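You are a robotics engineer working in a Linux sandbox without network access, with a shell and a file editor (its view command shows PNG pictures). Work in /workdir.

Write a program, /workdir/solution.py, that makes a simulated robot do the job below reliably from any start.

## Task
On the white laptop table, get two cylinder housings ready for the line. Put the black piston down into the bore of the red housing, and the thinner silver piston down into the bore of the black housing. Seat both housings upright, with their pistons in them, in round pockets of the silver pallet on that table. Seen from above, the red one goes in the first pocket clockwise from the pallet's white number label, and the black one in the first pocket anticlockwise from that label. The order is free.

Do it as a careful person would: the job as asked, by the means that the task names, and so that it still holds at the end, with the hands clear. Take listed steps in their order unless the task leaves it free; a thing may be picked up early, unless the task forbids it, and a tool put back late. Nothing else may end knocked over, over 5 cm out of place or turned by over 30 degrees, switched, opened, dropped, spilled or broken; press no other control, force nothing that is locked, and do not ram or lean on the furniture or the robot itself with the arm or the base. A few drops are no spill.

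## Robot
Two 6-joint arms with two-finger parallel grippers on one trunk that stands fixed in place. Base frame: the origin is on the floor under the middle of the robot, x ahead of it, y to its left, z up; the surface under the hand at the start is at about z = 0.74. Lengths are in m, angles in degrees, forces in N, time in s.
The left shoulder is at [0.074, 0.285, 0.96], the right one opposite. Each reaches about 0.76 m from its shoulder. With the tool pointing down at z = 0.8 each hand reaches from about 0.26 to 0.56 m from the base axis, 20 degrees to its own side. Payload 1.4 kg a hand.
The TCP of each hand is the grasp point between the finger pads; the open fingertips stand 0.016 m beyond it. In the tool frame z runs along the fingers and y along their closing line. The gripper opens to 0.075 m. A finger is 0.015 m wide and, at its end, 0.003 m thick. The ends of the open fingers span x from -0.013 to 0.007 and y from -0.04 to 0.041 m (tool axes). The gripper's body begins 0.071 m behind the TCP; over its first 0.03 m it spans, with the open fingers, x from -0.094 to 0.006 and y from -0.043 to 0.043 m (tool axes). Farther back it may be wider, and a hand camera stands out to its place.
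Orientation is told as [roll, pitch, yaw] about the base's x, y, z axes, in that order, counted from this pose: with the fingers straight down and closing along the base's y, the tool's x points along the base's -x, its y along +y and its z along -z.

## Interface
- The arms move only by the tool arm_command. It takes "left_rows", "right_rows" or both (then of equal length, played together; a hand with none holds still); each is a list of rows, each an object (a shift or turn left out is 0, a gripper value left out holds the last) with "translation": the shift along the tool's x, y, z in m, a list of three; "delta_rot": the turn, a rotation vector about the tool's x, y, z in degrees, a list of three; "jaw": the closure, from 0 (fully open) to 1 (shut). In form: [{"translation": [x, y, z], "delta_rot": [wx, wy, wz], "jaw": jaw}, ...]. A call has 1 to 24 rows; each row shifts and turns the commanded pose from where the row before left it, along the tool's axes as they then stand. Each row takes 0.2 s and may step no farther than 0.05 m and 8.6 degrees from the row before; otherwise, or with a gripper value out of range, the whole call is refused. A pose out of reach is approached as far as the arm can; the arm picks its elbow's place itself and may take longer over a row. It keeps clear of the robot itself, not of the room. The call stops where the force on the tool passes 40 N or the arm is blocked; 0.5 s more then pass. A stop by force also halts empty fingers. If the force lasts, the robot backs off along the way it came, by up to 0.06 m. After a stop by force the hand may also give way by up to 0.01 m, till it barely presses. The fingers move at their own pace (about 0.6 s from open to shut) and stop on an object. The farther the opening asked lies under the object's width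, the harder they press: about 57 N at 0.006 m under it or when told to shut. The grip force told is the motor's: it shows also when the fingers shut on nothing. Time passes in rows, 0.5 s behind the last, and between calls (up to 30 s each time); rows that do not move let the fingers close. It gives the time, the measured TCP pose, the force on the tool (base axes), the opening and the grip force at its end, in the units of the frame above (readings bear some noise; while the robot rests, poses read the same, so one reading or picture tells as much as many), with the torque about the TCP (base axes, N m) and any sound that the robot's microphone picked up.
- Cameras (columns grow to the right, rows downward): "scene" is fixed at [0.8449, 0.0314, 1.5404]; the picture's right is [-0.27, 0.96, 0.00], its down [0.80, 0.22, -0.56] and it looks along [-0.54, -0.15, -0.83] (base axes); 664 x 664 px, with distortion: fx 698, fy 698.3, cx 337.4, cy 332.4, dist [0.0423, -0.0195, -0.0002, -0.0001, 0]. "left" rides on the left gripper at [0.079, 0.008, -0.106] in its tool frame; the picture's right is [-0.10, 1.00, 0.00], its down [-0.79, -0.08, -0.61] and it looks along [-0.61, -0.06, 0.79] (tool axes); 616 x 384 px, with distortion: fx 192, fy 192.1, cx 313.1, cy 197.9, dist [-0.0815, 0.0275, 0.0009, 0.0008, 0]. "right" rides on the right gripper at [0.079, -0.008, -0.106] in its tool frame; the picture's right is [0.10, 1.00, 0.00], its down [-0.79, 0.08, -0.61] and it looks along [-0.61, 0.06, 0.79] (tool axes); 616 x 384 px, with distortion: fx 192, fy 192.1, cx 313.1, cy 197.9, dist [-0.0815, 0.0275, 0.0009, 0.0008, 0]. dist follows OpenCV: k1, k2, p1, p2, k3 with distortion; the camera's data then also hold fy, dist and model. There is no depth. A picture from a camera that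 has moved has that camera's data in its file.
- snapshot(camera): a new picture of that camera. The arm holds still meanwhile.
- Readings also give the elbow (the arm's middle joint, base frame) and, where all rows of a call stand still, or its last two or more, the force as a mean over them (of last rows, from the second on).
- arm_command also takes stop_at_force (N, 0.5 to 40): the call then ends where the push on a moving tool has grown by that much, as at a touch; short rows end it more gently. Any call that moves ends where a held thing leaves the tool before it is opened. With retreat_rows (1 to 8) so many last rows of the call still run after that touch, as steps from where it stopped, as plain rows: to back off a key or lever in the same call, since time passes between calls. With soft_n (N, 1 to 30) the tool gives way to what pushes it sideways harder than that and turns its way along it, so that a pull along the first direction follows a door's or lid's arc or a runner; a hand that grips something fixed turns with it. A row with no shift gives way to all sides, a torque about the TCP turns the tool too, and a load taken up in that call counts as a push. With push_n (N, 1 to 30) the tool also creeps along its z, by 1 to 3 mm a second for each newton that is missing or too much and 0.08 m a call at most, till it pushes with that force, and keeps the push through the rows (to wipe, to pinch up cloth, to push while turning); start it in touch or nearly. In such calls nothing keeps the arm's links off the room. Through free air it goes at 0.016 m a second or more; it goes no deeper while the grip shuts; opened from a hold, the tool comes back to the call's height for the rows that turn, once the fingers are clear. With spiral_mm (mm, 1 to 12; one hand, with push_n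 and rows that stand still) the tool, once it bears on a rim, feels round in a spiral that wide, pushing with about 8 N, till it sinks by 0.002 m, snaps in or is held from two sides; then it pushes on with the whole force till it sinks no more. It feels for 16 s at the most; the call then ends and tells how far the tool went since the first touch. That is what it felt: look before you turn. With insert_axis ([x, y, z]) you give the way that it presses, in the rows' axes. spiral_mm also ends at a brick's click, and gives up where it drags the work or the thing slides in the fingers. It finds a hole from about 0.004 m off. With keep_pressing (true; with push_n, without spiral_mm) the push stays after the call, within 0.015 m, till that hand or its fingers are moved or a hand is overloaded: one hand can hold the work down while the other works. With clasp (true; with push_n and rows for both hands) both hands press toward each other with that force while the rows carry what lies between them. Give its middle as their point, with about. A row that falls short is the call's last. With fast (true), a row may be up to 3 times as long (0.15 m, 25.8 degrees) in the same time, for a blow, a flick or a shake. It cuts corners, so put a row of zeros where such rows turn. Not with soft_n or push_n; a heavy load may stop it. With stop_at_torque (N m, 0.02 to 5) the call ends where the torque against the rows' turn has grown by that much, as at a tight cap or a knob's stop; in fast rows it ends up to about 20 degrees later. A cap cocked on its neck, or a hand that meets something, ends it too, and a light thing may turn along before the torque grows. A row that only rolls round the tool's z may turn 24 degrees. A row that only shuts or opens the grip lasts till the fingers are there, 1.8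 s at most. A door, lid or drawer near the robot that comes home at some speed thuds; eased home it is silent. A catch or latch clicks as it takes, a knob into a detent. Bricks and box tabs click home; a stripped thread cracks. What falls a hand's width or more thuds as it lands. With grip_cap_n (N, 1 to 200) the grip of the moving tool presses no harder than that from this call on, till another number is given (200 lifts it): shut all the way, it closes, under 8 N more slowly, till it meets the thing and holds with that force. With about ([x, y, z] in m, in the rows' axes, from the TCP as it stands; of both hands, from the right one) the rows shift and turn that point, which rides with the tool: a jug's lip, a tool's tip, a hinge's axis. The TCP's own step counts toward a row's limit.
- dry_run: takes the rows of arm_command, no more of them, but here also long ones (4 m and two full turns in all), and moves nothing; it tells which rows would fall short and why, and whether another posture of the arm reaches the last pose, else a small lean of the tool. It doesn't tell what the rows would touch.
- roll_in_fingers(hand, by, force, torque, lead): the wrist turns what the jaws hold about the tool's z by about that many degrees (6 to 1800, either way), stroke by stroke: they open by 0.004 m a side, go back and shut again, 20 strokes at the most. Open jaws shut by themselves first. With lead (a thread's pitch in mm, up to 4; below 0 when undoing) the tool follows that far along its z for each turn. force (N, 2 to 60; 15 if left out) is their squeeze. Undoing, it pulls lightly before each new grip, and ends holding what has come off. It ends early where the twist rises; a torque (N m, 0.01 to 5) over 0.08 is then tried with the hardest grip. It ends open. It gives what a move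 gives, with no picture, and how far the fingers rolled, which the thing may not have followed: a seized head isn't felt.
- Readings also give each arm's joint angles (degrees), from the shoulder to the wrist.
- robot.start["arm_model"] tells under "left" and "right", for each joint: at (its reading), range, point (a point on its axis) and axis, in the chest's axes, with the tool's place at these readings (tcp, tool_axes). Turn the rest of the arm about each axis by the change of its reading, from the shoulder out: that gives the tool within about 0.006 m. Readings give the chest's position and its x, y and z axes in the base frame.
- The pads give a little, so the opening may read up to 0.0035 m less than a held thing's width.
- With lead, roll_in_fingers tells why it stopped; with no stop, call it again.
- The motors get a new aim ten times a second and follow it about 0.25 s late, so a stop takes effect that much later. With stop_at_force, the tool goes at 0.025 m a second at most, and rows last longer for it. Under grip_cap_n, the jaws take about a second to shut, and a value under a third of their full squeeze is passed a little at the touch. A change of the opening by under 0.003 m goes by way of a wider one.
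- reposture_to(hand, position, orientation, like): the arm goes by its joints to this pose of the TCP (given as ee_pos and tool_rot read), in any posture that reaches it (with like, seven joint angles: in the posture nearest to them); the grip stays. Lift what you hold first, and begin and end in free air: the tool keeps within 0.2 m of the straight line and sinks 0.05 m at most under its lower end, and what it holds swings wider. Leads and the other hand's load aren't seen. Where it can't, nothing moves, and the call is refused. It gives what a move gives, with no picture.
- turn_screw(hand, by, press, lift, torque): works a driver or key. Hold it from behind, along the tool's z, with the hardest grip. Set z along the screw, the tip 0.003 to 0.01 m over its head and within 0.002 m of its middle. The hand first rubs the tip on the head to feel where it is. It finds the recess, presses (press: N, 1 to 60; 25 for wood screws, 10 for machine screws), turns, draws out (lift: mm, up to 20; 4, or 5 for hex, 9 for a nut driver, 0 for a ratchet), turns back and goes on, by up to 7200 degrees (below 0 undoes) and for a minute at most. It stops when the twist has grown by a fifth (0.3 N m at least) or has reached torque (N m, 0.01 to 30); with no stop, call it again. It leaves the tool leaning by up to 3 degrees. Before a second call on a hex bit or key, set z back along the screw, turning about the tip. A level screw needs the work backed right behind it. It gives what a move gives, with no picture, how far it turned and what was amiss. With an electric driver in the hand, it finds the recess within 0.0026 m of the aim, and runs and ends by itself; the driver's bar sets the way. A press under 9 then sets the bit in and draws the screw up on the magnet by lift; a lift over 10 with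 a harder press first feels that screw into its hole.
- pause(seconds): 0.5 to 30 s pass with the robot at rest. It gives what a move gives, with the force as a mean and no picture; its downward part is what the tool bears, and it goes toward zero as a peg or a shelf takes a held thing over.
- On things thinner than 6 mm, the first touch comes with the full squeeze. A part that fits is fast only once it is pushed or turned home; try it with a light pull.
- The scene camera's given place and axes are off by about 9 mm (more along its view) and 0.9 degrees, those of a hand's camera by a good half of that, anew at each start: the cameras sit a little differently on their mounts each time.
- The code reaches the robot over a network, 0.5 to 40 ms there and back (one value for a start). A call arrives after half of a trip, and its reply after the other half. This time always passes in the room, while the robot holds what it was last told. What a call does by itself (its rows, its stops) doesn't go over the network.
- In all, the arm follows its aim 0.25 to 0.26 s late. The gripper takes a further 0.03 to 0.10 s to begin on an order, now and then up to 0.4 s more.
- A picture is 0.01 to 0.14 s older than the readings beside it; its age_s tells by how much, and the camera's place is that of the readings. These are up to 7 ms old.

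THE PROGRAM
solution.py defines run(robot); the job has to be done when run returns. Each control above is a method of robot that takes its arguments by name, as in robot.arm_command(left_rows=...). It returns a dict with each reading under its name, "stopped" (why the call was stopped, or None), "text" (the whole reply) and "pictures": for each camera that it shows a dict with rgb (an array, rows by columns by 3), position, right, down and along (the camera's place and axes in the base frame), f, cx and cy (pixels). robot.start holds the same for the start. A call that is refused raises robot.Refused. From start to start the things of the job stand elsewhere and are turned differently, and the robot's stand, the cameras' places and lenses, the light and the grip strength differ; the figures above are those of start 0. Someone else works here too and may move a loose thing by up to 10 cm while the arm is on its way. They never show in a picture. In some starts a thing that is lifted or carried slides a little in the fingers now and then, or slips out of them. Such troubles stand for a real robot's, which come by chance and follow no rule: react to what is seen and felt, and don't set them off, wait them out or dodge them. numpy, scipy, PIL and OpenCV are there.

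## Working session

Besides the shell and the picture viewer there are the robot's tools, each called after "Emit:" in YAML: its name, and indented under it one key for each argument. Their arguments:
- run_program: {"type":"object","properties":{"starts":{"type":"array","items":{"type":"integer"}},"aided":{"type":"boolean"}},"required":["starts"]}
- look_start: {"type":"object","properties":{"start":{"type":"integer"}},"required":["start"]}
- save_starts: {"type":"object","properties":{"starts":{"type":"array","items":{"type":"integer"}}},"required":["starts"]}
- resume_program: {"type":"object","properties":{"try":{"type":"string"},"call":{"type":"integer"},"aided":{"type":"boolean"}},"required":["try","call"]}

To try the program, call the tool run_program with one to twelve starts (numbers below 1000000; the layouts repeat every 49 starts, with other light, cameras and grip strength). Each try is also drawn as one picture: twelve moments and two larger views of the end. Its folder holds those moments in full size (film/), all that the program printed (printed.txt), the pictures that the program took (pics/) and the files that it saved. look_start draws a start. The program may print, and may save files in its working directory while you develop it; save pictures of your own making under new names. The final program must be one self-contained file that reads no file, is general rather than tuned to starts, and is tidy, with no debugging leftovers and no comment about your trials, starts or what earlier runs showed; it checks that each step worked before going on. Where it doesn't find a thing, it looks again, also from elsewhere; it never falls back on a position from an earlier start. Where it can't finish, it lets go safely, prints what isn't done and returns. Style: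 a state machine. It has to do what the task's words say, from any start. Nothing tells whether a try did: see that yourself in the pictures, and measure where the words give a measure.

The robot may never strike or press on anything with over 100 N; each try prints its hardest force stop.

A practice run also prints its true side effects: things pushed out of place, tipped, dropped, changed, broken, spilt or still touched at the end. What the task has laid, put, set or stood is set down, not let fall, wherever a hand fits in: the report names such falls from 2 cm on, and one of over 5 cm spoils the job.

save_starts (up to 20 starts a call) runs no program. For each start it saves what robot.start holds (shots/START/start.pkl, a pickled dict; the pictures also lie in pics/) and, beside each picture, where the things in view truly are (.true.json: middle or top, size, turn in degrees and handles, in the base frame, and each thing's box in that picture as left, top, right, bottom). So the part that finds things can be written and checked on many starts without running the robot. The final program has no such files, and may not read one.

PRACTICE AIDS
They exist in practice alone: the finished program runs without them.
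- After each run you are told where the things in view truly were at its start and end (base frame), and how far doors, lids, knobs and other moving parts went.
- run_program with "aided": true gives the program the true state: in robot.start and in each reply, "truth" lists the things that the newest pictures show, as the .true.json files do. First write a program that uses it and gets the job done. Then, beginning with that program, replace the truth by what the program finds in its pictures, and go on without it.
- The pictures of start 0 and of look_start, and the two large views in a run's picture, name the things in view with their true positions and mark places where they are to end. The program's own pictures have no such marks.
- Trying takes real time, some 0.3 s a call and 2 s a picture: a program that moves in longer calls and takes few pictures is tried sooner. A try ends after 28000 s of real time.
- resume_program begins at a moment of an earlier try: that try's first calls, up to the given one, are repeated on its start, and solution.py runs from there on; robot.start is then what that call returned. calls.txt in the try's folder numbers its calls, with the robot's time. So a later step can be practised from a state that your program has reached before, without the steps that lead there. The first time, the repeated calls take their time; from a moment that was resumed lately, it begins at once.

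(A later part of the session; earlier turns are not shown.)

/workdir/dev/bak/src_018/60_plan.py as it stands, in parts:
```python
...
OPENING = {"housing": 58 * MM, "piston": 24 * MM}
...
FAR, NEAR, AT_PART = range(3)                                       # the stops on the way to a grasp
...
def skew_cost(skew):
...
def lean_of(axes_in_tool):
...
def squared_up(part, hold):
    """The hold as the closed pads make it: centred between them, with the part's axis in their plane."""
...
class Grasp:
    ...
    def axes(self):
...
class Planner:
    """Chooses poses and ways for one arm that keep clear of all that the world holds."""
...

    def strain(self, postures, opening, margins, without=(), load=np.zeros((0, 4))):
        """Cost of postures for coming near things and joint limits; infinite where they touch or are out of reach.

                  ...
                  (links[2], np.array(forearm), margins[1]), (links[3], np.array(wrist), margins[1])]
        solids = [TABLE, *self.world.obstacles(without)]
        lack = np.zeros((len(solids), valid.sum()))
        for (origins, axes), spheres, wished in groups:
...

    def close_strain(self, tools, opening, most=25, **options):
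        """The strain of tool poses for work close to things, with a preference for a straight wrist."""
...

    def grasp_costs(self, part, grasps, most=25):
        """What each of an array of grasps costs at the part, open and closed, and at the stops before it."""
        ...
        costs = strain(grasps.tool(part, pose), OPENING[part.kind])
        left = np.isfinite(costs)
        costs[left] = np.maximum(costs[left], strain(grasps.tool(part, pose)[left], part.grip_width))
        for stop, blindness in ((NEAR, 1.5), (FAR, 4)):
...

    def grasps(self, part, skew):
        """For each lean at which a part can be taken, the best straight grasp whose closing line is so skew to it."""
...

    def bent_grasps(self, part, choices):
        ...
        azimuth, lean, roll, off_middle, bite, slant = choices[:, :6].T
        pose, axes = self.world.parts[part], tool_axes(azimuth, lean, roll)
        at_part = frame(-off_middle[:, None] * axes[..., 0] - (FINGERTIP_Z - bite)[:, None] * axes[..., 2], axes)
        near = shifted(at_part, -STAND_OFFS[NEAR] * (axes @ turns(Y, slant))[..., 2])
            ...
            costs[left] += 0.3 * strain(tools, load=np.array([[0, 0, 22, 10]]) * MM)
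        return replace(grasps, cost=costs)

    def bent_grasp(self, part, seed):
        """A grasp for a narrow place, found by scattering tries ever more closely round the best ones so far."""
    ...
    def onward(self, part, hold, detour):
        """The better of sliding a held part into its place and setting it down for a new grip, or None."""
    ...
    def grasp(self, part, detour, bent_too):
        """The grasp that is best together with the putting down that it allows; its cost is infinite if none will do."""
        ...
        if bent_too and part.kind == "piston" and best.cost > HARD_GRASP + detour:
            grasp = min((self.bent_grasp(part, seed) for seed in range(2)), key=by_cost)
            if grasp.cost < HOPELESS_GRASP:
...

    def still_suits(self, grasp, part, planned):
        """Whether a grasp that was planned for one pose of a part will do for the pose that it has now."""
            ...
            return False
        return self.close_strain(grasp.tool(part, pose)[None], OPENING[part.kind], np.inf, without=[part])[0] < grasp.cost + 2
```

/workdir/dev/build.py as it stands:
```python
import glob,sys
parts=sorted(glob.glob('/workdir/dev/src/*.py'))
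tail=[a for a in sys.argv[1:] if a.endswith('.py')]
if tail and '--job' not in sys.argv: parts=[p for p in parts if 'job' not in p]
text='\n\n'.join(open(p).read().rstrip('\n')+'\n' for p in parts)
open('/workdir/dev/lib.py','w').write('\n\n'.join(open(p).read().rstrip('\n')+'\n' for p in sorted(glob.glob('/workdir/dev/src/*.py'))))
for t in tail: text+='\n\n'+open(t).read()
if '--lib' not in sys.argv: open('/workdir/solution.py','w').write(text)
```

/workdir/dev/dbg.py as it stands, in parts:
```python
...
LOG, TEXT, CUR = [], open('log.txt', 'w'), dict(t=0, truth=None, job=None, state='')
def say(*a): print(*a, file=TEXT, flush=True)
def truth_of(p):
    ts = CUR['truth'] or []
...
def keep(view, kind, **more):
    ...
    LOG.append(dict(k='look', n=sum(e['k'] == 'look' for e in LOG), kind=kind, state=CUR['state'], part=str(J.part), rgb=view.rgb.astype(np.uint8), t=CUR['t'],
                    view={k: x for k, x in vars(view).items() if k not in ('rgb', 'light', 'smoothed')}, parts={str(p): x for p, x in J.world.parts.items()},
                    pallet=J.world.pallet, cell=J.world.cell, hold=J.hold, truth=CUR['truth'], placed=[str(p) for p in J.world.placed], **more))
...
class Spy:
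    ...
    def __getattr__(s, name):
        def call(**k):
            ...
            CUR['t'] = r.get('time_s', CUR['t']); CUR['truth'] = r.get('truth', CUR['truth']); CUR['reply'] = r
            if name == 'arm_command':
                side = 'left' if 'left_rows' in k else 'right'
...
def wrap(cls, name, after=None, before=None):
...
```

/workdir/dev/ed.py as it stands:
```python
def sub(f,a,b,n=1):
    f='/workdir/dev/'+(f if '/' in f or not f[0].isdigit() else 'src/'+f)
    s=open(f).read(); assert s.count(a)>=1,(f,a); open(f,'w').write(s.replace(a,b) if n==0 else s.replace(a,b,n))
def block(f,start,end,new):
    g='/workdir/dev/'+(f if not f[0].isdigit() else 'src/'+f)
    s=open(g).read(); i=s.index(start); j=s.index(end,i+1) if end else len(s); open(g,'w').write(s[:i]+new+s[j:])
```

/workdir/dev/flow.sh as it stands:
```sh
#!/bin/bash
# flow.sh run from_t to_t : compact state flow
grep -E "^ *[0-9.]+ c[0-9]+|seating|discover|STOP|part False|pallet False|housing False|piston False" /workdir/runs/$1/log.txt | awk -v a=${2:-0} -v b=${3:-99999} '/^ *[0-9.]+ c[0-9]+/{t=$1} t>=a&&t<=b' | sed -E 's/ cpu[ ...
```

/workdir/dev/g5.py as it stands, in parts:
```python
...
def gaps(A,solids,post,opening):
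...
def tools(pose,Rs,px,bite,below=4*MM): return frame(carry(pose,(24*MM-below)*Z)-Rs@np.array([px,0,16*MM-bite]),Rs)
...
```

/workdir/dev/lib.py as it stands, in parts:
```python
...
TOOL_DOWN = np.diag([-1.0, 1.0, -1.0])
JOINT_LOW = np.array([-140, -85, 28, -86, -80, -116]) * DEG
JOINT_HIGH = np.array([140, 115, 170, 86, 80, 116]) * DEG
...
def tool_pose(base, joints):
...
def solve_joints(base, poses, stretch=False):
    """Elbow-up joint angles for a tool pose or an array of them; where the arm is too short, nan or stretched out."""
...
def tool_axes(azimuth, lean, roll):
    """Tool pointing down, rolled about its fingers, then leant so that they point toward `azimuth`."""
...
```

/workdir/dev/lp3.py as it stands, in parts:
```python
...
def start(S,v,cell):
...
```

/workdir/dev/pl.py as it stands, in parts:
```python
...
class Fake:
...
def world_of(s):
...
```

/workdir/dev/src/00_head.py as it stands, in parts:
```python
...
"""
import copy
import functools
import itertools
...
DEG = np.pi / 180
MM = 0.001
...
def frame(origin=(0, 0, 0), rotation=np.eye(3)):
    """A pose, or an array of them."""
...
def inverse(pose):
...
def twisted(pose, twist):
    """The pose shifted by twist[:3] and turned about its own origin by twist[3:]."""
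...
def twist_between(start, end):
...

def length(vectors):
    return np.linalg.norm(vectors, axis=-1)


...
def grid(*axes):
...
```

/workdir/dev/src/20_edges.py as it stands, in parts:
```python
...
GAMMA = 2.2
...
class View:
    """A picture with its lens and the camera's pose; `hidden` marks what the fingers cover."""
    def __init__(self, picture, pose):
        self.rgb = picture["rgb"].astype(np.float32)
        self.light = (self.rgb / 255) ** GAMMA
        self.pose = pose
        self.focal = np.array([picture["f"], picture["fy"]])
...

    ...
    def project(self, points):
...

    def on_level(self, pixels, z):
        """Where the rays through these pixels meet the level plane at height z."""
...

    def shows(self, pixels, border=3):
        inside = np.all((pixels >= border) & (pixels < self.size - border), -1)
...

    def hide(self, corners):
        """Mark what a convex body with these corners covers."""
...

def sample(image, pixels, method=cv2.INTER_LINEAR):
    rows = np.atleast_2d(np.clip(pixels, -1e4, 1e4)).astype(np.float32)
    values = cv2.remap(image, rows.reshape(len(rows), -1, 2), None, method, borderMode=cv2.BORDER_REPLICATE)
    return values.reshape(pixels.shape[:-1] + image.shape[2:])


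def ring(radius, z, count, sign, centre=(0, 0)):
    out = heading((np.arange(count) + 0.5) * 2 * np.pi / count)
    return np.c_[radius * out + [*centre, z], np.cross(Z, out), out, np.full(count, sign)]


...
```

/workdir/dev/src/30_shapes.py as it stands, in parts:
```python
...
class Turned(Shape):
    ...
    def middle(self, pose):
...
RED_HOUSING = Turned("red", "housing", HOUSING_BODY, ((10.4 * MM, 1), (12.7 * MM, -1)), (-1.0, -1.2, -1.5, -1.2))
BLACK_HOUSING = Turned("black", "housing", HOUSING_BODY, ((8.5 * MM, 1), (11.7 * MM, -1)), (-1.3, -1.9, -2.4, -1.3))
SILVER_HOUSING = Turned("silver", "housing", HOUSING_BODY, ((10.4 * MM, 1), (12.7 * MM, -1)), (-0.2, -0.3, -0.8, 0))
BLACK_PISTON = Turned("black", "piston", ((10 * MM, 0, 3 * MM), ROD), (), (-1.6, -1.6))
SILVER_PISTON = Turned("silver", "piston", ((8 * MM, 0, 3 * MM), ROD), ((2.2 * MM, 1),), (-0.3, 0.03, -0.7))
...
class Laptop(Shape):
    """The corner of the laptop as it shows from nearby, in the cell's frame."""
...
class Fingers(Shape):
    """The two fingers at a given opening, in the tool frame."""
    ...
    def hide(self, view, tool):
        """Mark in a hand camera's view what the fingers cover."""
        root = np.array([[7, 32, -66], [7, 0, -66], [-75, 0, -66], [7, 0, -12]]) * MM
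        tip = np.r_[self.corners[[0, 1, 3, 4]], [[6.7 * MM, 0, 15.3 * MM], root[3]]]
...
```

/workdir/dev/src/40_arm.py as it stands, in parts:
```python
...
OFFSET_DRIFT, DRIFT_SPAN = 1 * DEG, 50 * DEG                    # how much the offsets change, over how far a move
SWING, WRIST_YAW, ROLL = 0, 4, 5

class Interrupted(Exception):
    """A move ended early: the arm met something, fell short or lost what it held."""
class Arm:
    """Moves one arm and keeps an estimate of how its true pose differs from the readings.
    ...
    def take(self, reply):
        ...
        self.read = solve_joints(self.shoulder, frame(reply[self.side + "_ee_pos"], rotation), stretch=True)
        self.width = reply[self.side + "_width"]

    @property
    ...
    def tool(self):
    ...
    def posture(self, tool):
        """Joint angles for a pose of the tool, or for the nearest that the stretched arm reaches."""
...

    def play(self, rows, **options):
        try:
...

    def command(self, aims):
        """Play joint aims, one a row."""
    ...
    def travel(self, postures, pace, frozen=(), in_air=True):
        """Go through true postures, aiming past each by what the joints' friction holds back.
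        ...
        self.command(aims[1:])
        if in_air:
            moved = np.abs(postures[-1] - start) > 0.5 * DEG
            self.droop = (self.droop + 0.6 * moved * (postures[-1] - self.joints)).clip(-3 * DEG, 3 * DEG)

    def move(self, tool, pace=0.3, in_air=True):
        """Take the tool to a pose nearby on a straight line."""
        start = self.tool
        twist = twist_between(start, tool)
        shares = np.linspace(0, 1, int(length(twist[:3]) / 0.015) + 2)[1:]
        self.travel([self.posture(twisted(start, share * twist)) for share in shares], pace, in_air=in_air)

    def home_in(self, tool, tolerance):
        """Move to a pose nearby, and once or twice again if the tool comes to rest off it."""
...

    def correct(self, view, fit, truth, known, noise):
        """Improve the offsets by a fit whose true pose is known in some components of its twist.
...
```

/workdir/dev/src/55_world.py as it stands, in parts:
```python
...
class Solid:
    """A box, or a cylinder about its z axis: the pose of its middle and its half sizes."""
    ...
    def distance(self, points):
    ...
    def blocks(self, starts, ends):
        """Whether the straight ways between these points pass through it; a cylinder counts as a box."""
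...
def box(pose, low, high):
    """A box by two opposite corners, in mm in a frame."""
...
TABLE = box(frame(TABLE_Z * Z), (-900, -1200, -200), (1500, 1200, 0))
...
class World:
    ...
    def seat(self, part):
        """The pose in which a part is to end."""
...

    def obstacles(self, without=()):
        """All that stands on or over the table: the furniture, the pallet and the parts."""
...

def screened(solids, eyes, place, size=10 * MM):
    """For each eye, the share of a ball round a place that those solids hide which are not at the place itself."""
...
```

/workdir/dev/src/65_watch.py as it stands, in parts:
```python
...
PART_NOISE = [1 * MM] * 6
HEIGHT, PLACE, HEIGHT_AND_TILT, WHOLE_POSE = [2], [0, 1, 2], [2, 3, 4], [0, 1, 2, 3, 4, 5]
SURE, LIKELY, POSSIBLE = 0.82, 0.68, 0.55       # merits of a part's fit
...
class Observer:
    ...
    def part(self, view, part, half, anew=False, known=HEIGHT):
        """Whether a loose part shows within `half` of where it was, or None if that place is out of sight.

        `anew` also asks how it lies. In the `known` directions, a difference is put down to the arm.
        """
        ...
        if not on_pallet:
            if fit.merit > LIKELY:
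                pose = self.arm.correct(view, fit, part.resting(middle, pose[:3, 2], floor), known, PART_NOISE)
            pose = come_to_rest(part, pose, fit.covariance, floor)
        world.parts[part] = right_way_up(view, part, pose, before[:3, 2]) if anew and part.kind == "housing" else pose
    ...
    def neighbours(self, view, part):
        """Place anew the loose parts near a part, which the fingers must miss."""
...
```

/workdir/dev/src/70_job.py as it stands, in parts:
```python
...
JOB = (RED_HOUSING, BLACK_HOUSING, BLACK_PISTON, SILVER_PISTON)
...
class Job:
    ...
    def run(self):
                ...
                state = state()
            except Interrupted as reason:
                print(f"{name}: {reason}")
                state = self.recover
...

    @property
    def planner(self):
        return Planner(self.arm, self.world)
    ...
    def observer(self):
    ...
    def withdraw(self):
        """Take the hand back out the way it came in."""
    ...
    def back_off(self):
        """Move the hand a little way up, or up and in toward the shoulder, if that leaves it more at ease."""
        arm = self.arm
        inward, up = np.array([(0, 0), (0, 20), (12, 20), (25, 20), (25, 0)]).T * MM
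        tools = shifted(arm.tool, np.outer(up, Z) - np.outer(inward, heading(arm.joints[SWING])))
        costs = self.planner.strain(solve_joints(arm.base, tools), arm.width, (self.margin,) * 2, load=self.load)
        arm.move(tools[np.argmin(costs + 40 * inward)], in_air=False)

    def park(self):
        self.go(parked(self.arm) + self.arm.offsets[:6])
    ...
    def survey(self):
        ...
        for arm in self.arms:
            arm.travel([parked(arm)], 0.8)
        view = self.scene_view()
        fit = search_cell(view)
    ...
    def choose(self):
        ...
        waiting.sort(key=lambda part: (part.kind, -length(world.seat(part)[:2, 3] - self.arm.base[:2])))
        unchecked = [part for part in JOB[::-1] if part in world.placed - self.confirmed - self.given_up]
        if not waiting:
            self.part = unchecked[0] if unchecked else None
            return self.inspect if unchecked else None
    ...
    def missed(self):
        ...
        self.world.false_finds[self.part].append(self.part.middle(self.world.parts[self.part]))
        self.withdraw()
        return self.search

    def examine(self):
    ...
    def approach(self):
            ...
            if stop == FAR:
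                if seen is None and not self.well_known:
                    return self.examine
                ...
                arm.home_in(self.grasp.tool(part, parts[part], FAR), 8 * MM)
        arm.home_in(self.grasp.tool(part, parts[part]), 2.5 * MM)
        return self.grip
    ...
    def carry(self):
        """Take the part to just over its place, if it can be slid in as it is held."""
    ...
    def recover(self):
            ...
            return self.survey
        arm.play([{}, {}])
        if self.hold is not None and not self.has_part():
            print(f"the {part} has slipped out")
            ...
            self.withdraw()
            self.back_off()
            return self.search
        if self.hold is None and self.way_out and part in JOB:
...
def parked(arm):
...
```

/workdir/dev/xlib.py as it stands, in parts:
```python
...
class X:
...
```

```bash
cd /workdir/dev; cat > /tmp/e.py <<'E'
from ed import *
sub('00_head.py','import copy\n','import contextlib\nimport copy\n')
sub('00_head.py','''def length(vectors):''','''def between(start, end, share):
    """The pose at a share of the straight way from one pose to another, or an array of such poses."""
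    turning = Rotation.from_matrix(end[..., :3, :3] @ start[..., :3, :3].swapaxes(-1, -2)).as_rotvec()
    return twisted(start, share * np.concatenate([(end - start)[..., :3, 3], turning], -1))


def length(vectors):''')
# pictures
sub('20_edges.py','''        self.light = (self.rgb / 255) ** GAMMA
''','')
sub('20_edges.py','''    @property
    def eye(self):''','''    @functools.cached_property
    def light(self):
        return (self.rgb / 255) ** GAMMA

    @property
    def eye(self):''')
block('20_edges.py','    def on_level(','    def shows(','')
block('20_edges.py','def sample(','def ring(','''def sample(image, pixels, method=cv2.INTER_LINEAR):
    """The image's values at any array of pixels."""
    listed = np.clip(pixels, -1e4, 1e4).astype(np.float32).reshape(-1, 2)
    rows = np.resize(listed, (len(listed) // 256 + 1, 256, 2))
    values = cv2.remap(image, rows, None, method, borderMode=cv2.BORDER_REPLICATE).reshape(-1, *image.shape[2:])
    return values[:len(listed)].reshape(pixels.shape[:-1] + image.shape[2:])


''')
sub('30_shapes.py','''        """Mark in a hand camera's view what the fingers cover."""
''','''        """Mark in a hand camera's view what the fingers and the gripper's body cover."""
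        view.hide(carry(tool, grid([-94, 6], [-43, 43], [-100, -71]) * MM))
''')
# arm
sub('40_arm.py','''SWING, WRIST_YAW, ROLL = 0, 4, 5''','''MOST_DROOP, MOST_SHORTFALL = 1.5 * DEG, 25 * MM                 # of a joint and of the tool, with nothing in the way
SWING, WRIST_YAW, ROLL = 0, 4, 5''')
sub('40_arm.py','''        self.width = reply[self.side + "_width"]
''','''        self.width, self.told_joints = reply[self.side + "_width"], list(reply[self.side + "_joint angles"])
''')
block('40_arm.py','    def play(','    def command(','''    def call(self, control, **arguments):
        try:
            reply = control(**arguments)
        except self.robot.Refused as refusal:
            raise Interrupted(str(refusal)) from refusal
        self.take(reply)
        if reply["stopped"] or "out of reach" in reply["text"]:
            self.aim = self.read
            self.stopped_at.append(self.joints)
            raise Interrupted(reply["stopped"] or "out of reach")

    def play(self, rows, **options):
        self.call(self.robot.arm_command, **{self.side + "_rows": rows}, **options)

    def anchor(self):
        """Command the tool's present pose outright. Rows count from the commanded pose, which a stop leaves unknown."""
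        aim = np.clip(self.read + self.droop, JOINT_LOW, JOINT_HIGH)
        pose = tool_pose(self.shoulder, aim)
        angles = Rotation.from_matrix(pose[:3, :3] @ TOOL_DOWN.T).as_euler("xyz", degrees=True)
        self.call(self.robot.reposture_to, hand=self.side, position=pose[:3, 3].tolist(), orientation=angles.tolist(),
                  like=self.told_joints)
        self.aim = aim

''')
sub('40_arm.py','''        if in_air:
            moved = np.abs(postures[-1] - start) > 0.5 * DEG
            self.droop = (self.droop + 0.6 * moved * (postures[-1] - self.joints)).clip(-3 * DEG, 3 * DEG)
''','''        if in_air:
            if length((tool_pose(self.base, postures[-1]) - self.tool)[:3, 3]) > MOST_SHORTFALL:
                self.stopped_at.append(self.joints)
                raise Interrupted("something holds the arm back")
            moved = np.abs(postures[-1] - start) > 0.5 * DEG
            self.droop = (self.droop + 0.6 * moved * (postures[-1] - self.joints)).clip(-MOST_DROOP, MOST_DROOP)
''')
sub('40_arm.py','''        twist = twist_between(start, tool)
        shares = np.linspace(0, 1, int(length(twist[:3]) / 0.015) + 2)[1:]
        self.travel([self.posture(twisted(start, share * twist)) for share in shares], pace, in_air=in_air)
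''','''        shares = np.linspace(0, 1, int(length((tool - start)[:3, 3]) / 0.015) + 2)[1:]
        self.travel([self.posture(between(start, tool, share)) for share in shares], pace, in_air=in_air)
''')
sub('40_arm.py','''    def correct(self''','''    def would_show(self, points, opening):
        """Whether points of the tool frame would be in the hand's picture, with the fingers at this opening."""
        view = View(self.robot.start["pictures"][self.side], self.mount)
        Fingers(opening).hide(view, frame())
        return view.shows(view.project(points), 12)

    def correct(self''')
# world
sub('55_world.py','''    def obstacles(self, without=()):''','''    def lid_zone(self):
        """The space round and under the laptop's lid, which the hand enters only on the way to a grasp."""
        return box(self.cell @ Laptop.lid, (-370, -4, -14), (12, 262, 200))

    def obstacles(self, without=()):''')
block('55_world.py','def screened(',None,'''def ball(place, size):
    return place + size * np.r_[np.eye(3), -np.eye(3)]


def screened(solids, eyes, place, size=10 * MM):
    """For each eye, the share of a ball round a place that those solids hide which are not at the place itself."""
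    others = [solid for solid in solids if solid.distance(place) > 3 * MM]
    return np.any([solid.blocks(ball(place, size), eyes[..., None, :]) for solid in others], 0).mean(-1)
''')
# planning
sub('60_plan.py','''without=(), load=np.zeros((0, 4))):
        """Cost of postures''','''without=(), load=np.zeros((0, 4)), near_lid=False):
        """Cost of postures''')
sub('60_plan.py','''        solids = [TABLE, *self.world.obstacles(without)]
''','''        solids = [TABLE, *self.world.obstacles(without)] + [self.world.lid_zone()] * (not near_lid)
''')
block('60_plan.py','    def grasp_costs(','    def grasps(','''    def blindness(self, tools, place, opening):
        """For each pose of the tool, the share of a small thing at a place that the hand's camera would not see."""
        in_tool = (ball(place, 8 * MM) - tools[:, None, :3, 3]) @ tools[:, :3, :3]
        behind_things = screened(self.world.obstacles(), (tools @ self.arm.mount)[:, :3, 3], place)
        return np.maximum(behind_things, 1 - self.arm.would_show(in_tool, opening).mean(-1))

    def grasp_costs(self, part, grasps, most=25):
        """What each of an array of grasps costs at the part, on the way in, for a poor view and for being skew."""
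        pose, opening = self.world.parts[part], OPENING[part.kind]
        strain = functools.partial(self.close_strain, most=most, without=[part], near_lid=True)
        costs = strain(grasps.tool(part, pose), opening)
        left = np.isfinite(costs)
        if left.any():
            far, near, at_part = (grasps.tool(part, pose, stop)[left] for stop in (FAR, NEAR, AT_PART))
            way_in = np.array([between(at_part, near, 0.5), *(between(near, far, third / 3) for third in range(3))])
            costs[left] = (np.maximum(costs[left], strain(at_part, part.grip_width))
                           + 0.7 * strain(way_in, opening).max(0) + 0.3 * strain(far, opening, near_lid=False)
                           + 1.5 * self.blindness(near, part.middle(pose), opening)
                           + 12 * self.blindness(far, part.middle(pose), opening))
        for failed in self.world.failed_grips[part]:
            costs += 1.5 * np.exp(4 * (np.sum(grasps.axes * failed, (1, 2)) - 3))
        return costs + skew_cost(np.arcsin(grasps.axes[:, :, 1] @ pose[:3, 2]))

''')
block('60_plan.py','''        left = np.isfinite(costs)
        at_part, near, far =''','        return replace(grasps, cost=costs)','')
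sub('60_plan.py','''        return self.close_strain(grasp.tool(part, pose)[None], OPENING[part.kind], np.inf, without=[part])[0] < grasp.cost + 2''',
'''        return self.grasp_costs(part, replace(grasp, stops=grasp.stops[None]), np.inf)[0] < grasp.cost + 3''')
sub('60_plan.py','''        pose, axes = self.world.parts[part], tool_axes(azimuth, lean, roll)
''','''        axes = tool_axes(azimuth, lean, roll)
''')
# watching
sub('65_watch.py','''        `anew` also asks how it lies. In the `known` directions, a difference is put down to the arm.''','''        `anew` also asks how it lies. In the `known` directions, a small difference is put down to the arm.''')
sub('65_watch.py','''            if fit.merit > LIKELY:
                pose = self.arm''','''            if fit.merit > LIKELY:
                known = known if length(part.middle(pose) - middle) < ARM_ERROR else HEIGHT
                pose = self.arm''')
sub('65_watch.py','''HEIGHT, PLACE,''','''ARM_ERROR = 12 * MM                             # the most by which a thing seems to move from one posture to another
HEIGHT, PLACE,''')
# job
sub('70_job.py','''            arm.travel([parked(arm)], 0.8)
''','''            arm.travel([parked(arm)], 0.8, in_air=False)
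            arm.anchor()
''')
sub('70_job.py','''        unchecked = [part for part in JOB[::-1] if part in world.placed - self.confirmed - self.given_up]
''','''        unchecked = [part for part in JOB[::-1] if part in world.placed - self.confirmed - self.given_up
                     and world.housing_for.get(part, part) in world.placed]
''')
block('70_job.py','''                if seen is None and not self.well_known:''','''        arm.home_in(self.grasp.tool(part, parts[part]), 2.5''','''                if seen is None and self.visits["examine", part] < 3:
                    self.world.failed_grips[part].append(self.grasp.axes)
                    return self.examine
                self.observer.neighbours(view, part)
                if not self.planner.still_suits(self.grasp, part, planned):
                    self.examined.pop(part, None)
                    return self.choose
                arm.home_in(self.grasp.tool(part, parts[part], FAR), (4 if self.well_known else 8) * MM)
''')
sub('70_job.py','''        arm.play([{}, {}])
''','''        with contextlib.suppress(Interrupted):
            arm.anchor()
''')
sub('70_job.py','''        """Move the hand a little way up, or up and in toward the shoulder, if that leaves it more at ease."""
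        arm = self.arm
''','''        """Withdraw the hand, and move it a little up, or up and in toward the shoulder, if it is more at ease there."""
        arm = self.arm
        self.withdraw()
''')
sub('70_job.py','''        arm.move(tools[np.argmin(costs + 40 * inward)], in_air=False)
''','''        arm.move(tools[np.argmin(costs + 40 * inward)], in_air=False)
        arm.anchor()
''')
sub('70_job.py','''            self.withdraw()
            self.back_off()
''','''            self.back_off()
''')
sub('70_job.py','''        self.withdraw()
        self.back_off()
''','''        self.back_off()
''')
# debugging
sub('dbg.py','''wrap(Arm, 'nudge\'''','''def travelled(r, b, A, postures, pace, frozen=(), in_air=True):
    e = length((tool_pose(A.base, postures[-1]) - A.tool)[:3, 3]) / MM
    LOG.append(dict(k='travel', state=CUR['state'], in_air=in_air, short=e, res=postures[-1] - A.joints, q=A.read, droop=A.droop))
    if in_air and e > 8: say(f'    short by {e:.0f}', (postures[-1] - A.joints) / DEG)
wrap(Arm, 'travel', travelled)
wrap(Arm, 'nudge\'''')
sub('dbg.py',"if k not in ('rgb', 'light', 'smoothed')","if k not in ('rgb', 'light', 'smoothed')")
sub('dbg.py',"            if name == 'arm_command':","            if name == 'reposture_to' and CUR['state'] != 'survey': say('    anchored', r['stopped'])\n            if name == 'arm_command':")
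E
PYTHONPATH=.:$PYTHONPATH python /tmp/e.py && python build.py --lib && python lint.py | tail -5
cat > g6.py <<'E'
from pl import *
from g5 import gaps
for s in map(int,sys.argv[1:]):
    W=world_of(s);R=Fake(s);part=SILVER_PISTON;pose=W.parts[part]
    if SILVER_HOUSING not in W.parts: W.parts[SILVER_HOUSING]=W.cell@frame([.052,-.05,0])
    for p in (RED_HOUSING,BLACK_HOUSING): W.parts[p]=W.seat(p)
    W.parts.pop(BLACK_PISTON,None)
    F=W.obstacles([part]);solids=[TABLE,F[0],F[1],Solid(W.parts[SILVER_HOUSING]@frame(.0125*Z),np.array([.02,.02,.0125]),True)];names=['table','base','lid','sh']
    print(s,(carry(inverse(W.cell),pose[:3,3])/MM).round())
    for side in (['left'] if s==38 else ['right']):
        A=Arm(R,side);P=Planner(A,W);t0=time.time()
        G=[P.grasp(part,6,False)];t1=time.time()
        if G[0].cost>12: G+=[P.bent_grasp(part,o) for o in (0,1)]
        for g in G:
            if not np.isfinite(g.cost): print('  none');continue
            T=np.array([g.tool(part,pose,k) for k in (2,1,0)]);q=solve_joints(A.base,T);Gp=gaps(A,solids,q,.024);m=np.min([x.min(0) for x in Gp.values()],0)
            mid=np.array([between(T[k],T[k+1],x) for k in (0,1) for x in np.linspace(0,1,12)]);mm=np.min([x.min() for x in gaps(A,solids,solve_joints(A.base,mid),.024).values()])
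            H=inverse(T[0])@pose;on=P.onward(part,squared_up(part,H),6)
            print(f'  c{g.cost:.1f} skew {np.arcsin(T[0,2,1])/DEG:.0f} lean {lean_of(T[0,2,:3])/DEG:.0f} pt',(carry(H,part.grip_point)/MM).round()[::2],'gaps',(m/MM).round(),round(mm/MM),'q',(q[0]/DEG).round().astype(int),' '.join(k+':'+names[int(x[:,0].argmin())] for k,x in Gp.items() if x[:,0].min()<m[0]+.003),
              'blind',P.blindness(T,part.middle(pose),.024).round(1),'far',((T[2]-T[0])[:3,3]@W.cell[:3,:3]/MM).round(),type(on).__name__[:2],on and round(on.cost))
        print('  ',round(t1-t0),round(time.time()-t1),'s',flush=True)
E
(python g6.py 47 17 42 43 44 > o0.txt 2>&1 &  python g6.py 46 5 38 8 15 18 > o1.txt 2>&1; wait); cat o0.txt o1.txt
```

```text
undefined set()
unused ['__str__']
attrs {'snapshot', 'mean', 'max', 'norm', 'inv', 'normal', 'choice', 'default_rng', 'any', 'sort', 'reposture_to', 'reduce', 'lstsq', 'as_rotvec', 'get', 'min', 'astype', 'ravel', 'T', 'suppress', 'discard', 'uniform', 'tolist', 'clip', 'argmin', 'Refused', 'sum', 'items', 'argmax', 'arm_command', 'pop', 'svd', 'issuperset', 'intersection', 'append', 'flat', 'solve', 'add', '__name__', 'as_euler', 'swapaxes', 'reshape', 'as_matrix'}
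lines 2096 long 34
47 [-31. -77.   0.]
  none
  c6.2 skew -13 lean -26 pt [ 2. 11.] gaps [ 3.  8. 30.] 3 q [ -4  66  62  70  24 -25] fing:lid blind [1. 1. 0.] far [107.   0.  42.] Sl 3
  c6.0 skew -13 lean -24 pt [ 3. 10.] gaps [ 2. 15. 41.] 2 q [ -4  64  64  67  23 -25] fing:lid blind [1. 1. 0.] far [114.  -8.  51.] Sl 3
   4 44 s
17 [ -7. -55.   0.]
  c21.3 skew -45 lean 25 pt [ 0. 13.] gaps [ 3.  7. 18.] 2 q [ 0 67 60 65 49 39] fing:lid blind [0. 0. 0.] far [39. 23. 40.] Sl 0
  c3.8 skew -6 lean -22 pt [ 1. 10.] gaps [ 3.  8. 41.] 3 q [ -4  66  59  66  20 -45] fing:lid blind [1. 1. 0.] far [74. 35. 48.] Sl 3
  c3.7 skew -8 lean -23 pt [ 1. 10.] gaps [ 4.  9. 20.] 3 q [ -3  65  60  65  22 -45] fing:lid blind [1. 1. 0.] far [71. 47. 26.] Sl 3
   5 41 s
42 [ -3. -63.   0.]
  c21.0 skew -25 lean 55 pt [ 0. 13.] gaps [ 1.  7. 18.] 1 q [ 5 68 59 62 58 71] fing:sh blind [0. 0. 0.] far [35. 28. 40.] Sl 1
  c6.3 skew -12 lean -23 pt [ 3. 12.] gaps [ 3.  9. 32.] 3 q [  3  68  55  62  25 -51] fing:lid blind [1. 1. 0.] far [63.  0. 46.] Se 6
  c6.6 skew -10 lean -32 pt [-1. 13.] gaps [ 3. 13. 41.] 3 q [  5  70  54  64  32 -56] fing:lid blind [1.  0.3 0. ] far [55. 31. 65.] Se 6
   4 38 s
43 [-20. -78.   0.]
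  none
  c12.6 skew -27 lean -22 pt [-1. 11.] gaps [ 3.  8. 16.] 3 q [ -7  72  48  60  35 -35] fing:sh blind [1. 1. 0.] far [109.  17.  23.] Sl 3
  c12.0 skew -26 lean -20 pt [ 1. 11.] gaps [ 3.  7. 42.] 3 q [ -8  72  49  59  33 -36] fing:lid blind [1. 1. 0.] far [113.  11.  53.] Sl 2
   2 30 s
44 [ 50. -96.   0.]
  c2.1 skew -8 lean 40 pt [ 0. 10.] gaps [ 9. 23. 26.] 9 q [ 1 59 69 58 40 86] fing:sh blind [0.2 0.  0. ] far [ 6. -5. 59.] Sl 0
   5 0 s
46 [-20. -80.   0.]
  none
  c22.9 skew -26 lean -19 pt [ 2. 10.] gaps [ 2. 11. 25.] 2 q [ -8  71  50  57  32 -37] fing:lid blind [1. 1. 1.] far [46. 70. 75.] Sl 3
  c11.7 skew -25 lean -20 pt [ 1. 11.] gaps [ 2.  7. 39.] 2 q [ -8  72  48  60  32 -37] fing:lid blind [1. 1. 0.] far [112.  12.  51.] Sl 3
   3 35 s
5 [-31. -41.   0.]
  none
  c1461.3 skew -45 lean 1 pt [-3. 11.] gaps [-7. -6. 23.] -10 q [-4 60 75 42 45 -4] fing:lid blind [1. 1. 1.] far [67. 14. 62.] Sl 1
  c1307.7 skew -49 lean 1 pt [ 3. 12.] gaps [-6. -5. 35.] -10 q [ -3  56  85  27  48 -14] fing:lid blind [1. 1. 1.] far [ 71. -13.  52.] Sl 1
   2 39 s
38 [-37. -59.   0.]
  none
  c403.5 skew -64 lean 24 pt [ 3. 12.] gaps [-4.  2. 33.] -4 q [  3  92  30  -7  18 -70] fing:sh body:sh blind [1.  0.8 0.2] far [81.  7. 67.] Sl 2
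  c915.6 skew 53 lean 55 pt [-6. 11.] gaps [-3. -5. 34.] -5 q [ -2  83  50 -22  19  66] fing:lid blind [0.7 0.7 0. ] far [ 70. -33.  60.] Sl 0
   1 22 s
8 [  15. -101.    0.]
  c4.8 skew -16 lean 40 pt [ 0. 10.] gaps [ 8. 12. 27.] 7 q [-6 60 67 48 42 59] fing:table body:lid blind [0.2 0.  0. ] far [26. 21. 50.] Sl 0
   2 0 s
15 [  59. -109.    0.]
  c1.1 skew 0 lean 45 pt [-0. 10.] gaps [13. 21. 35.] 13 q [ 1 58 73 26 40 57] fing:table blind [0.3 0.  0. ] far [10. 32. 50.] Sl 0
   1 0 s
18 [33. -1.  0.]
  c0.0 skew 0 lean 35 pt [ 0. 10.] gaps [ 8. 16. 25.] 8 q [-13  25 134 -14   0   0] fing:lid blind [0. 0. 0.] far [ 0.  0. 60.] Sl 0
   1 0 s
```

```bash
cd /workdir/dev; cat > /tmp/e.py <<'E'
from ed import *
sub('60_plan.py','for seed in range(2)','for seed in range(3)')
sub('70_job.py','''            except Interrupted as reason:
                print(f"{name}: {reason}")''','''            except (Interrupted, np.linalg.LinAlgError) as reason:
                print(f"{name}: {reason}")''')
sub('dbg.py','''def truth_of(p):''','''import builtins
def print(*a, **k):
    builtins.print(*a, **k)
    if 'file' not in k: builtins.print('    PRINT', *a, file=TEXT, flush=True)
def truth_of(p):''')
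sub('flow.sh','seating|discover|STOP|','seating|discover|PRINT|STOP|')
E
sed -i "s#f='/workdir/dev/'+(f if '/' in f or not f\[0\].isdigit() else 'src/'+f)#f='/workdir/dev/'+(f if not f[0].isdigit() else 'src/'+f)#" ed.py; PYTHONPATH=.:$PYTHONPATH python /tmp/e.py && python build.py dbg.py --job && python -c "
import sys;sys.path.insert(0,'/workdir');import os;os.chdir('/tmp');import solution;print('ok')"; cp -r src bak/src_020
```

```text
ok
```

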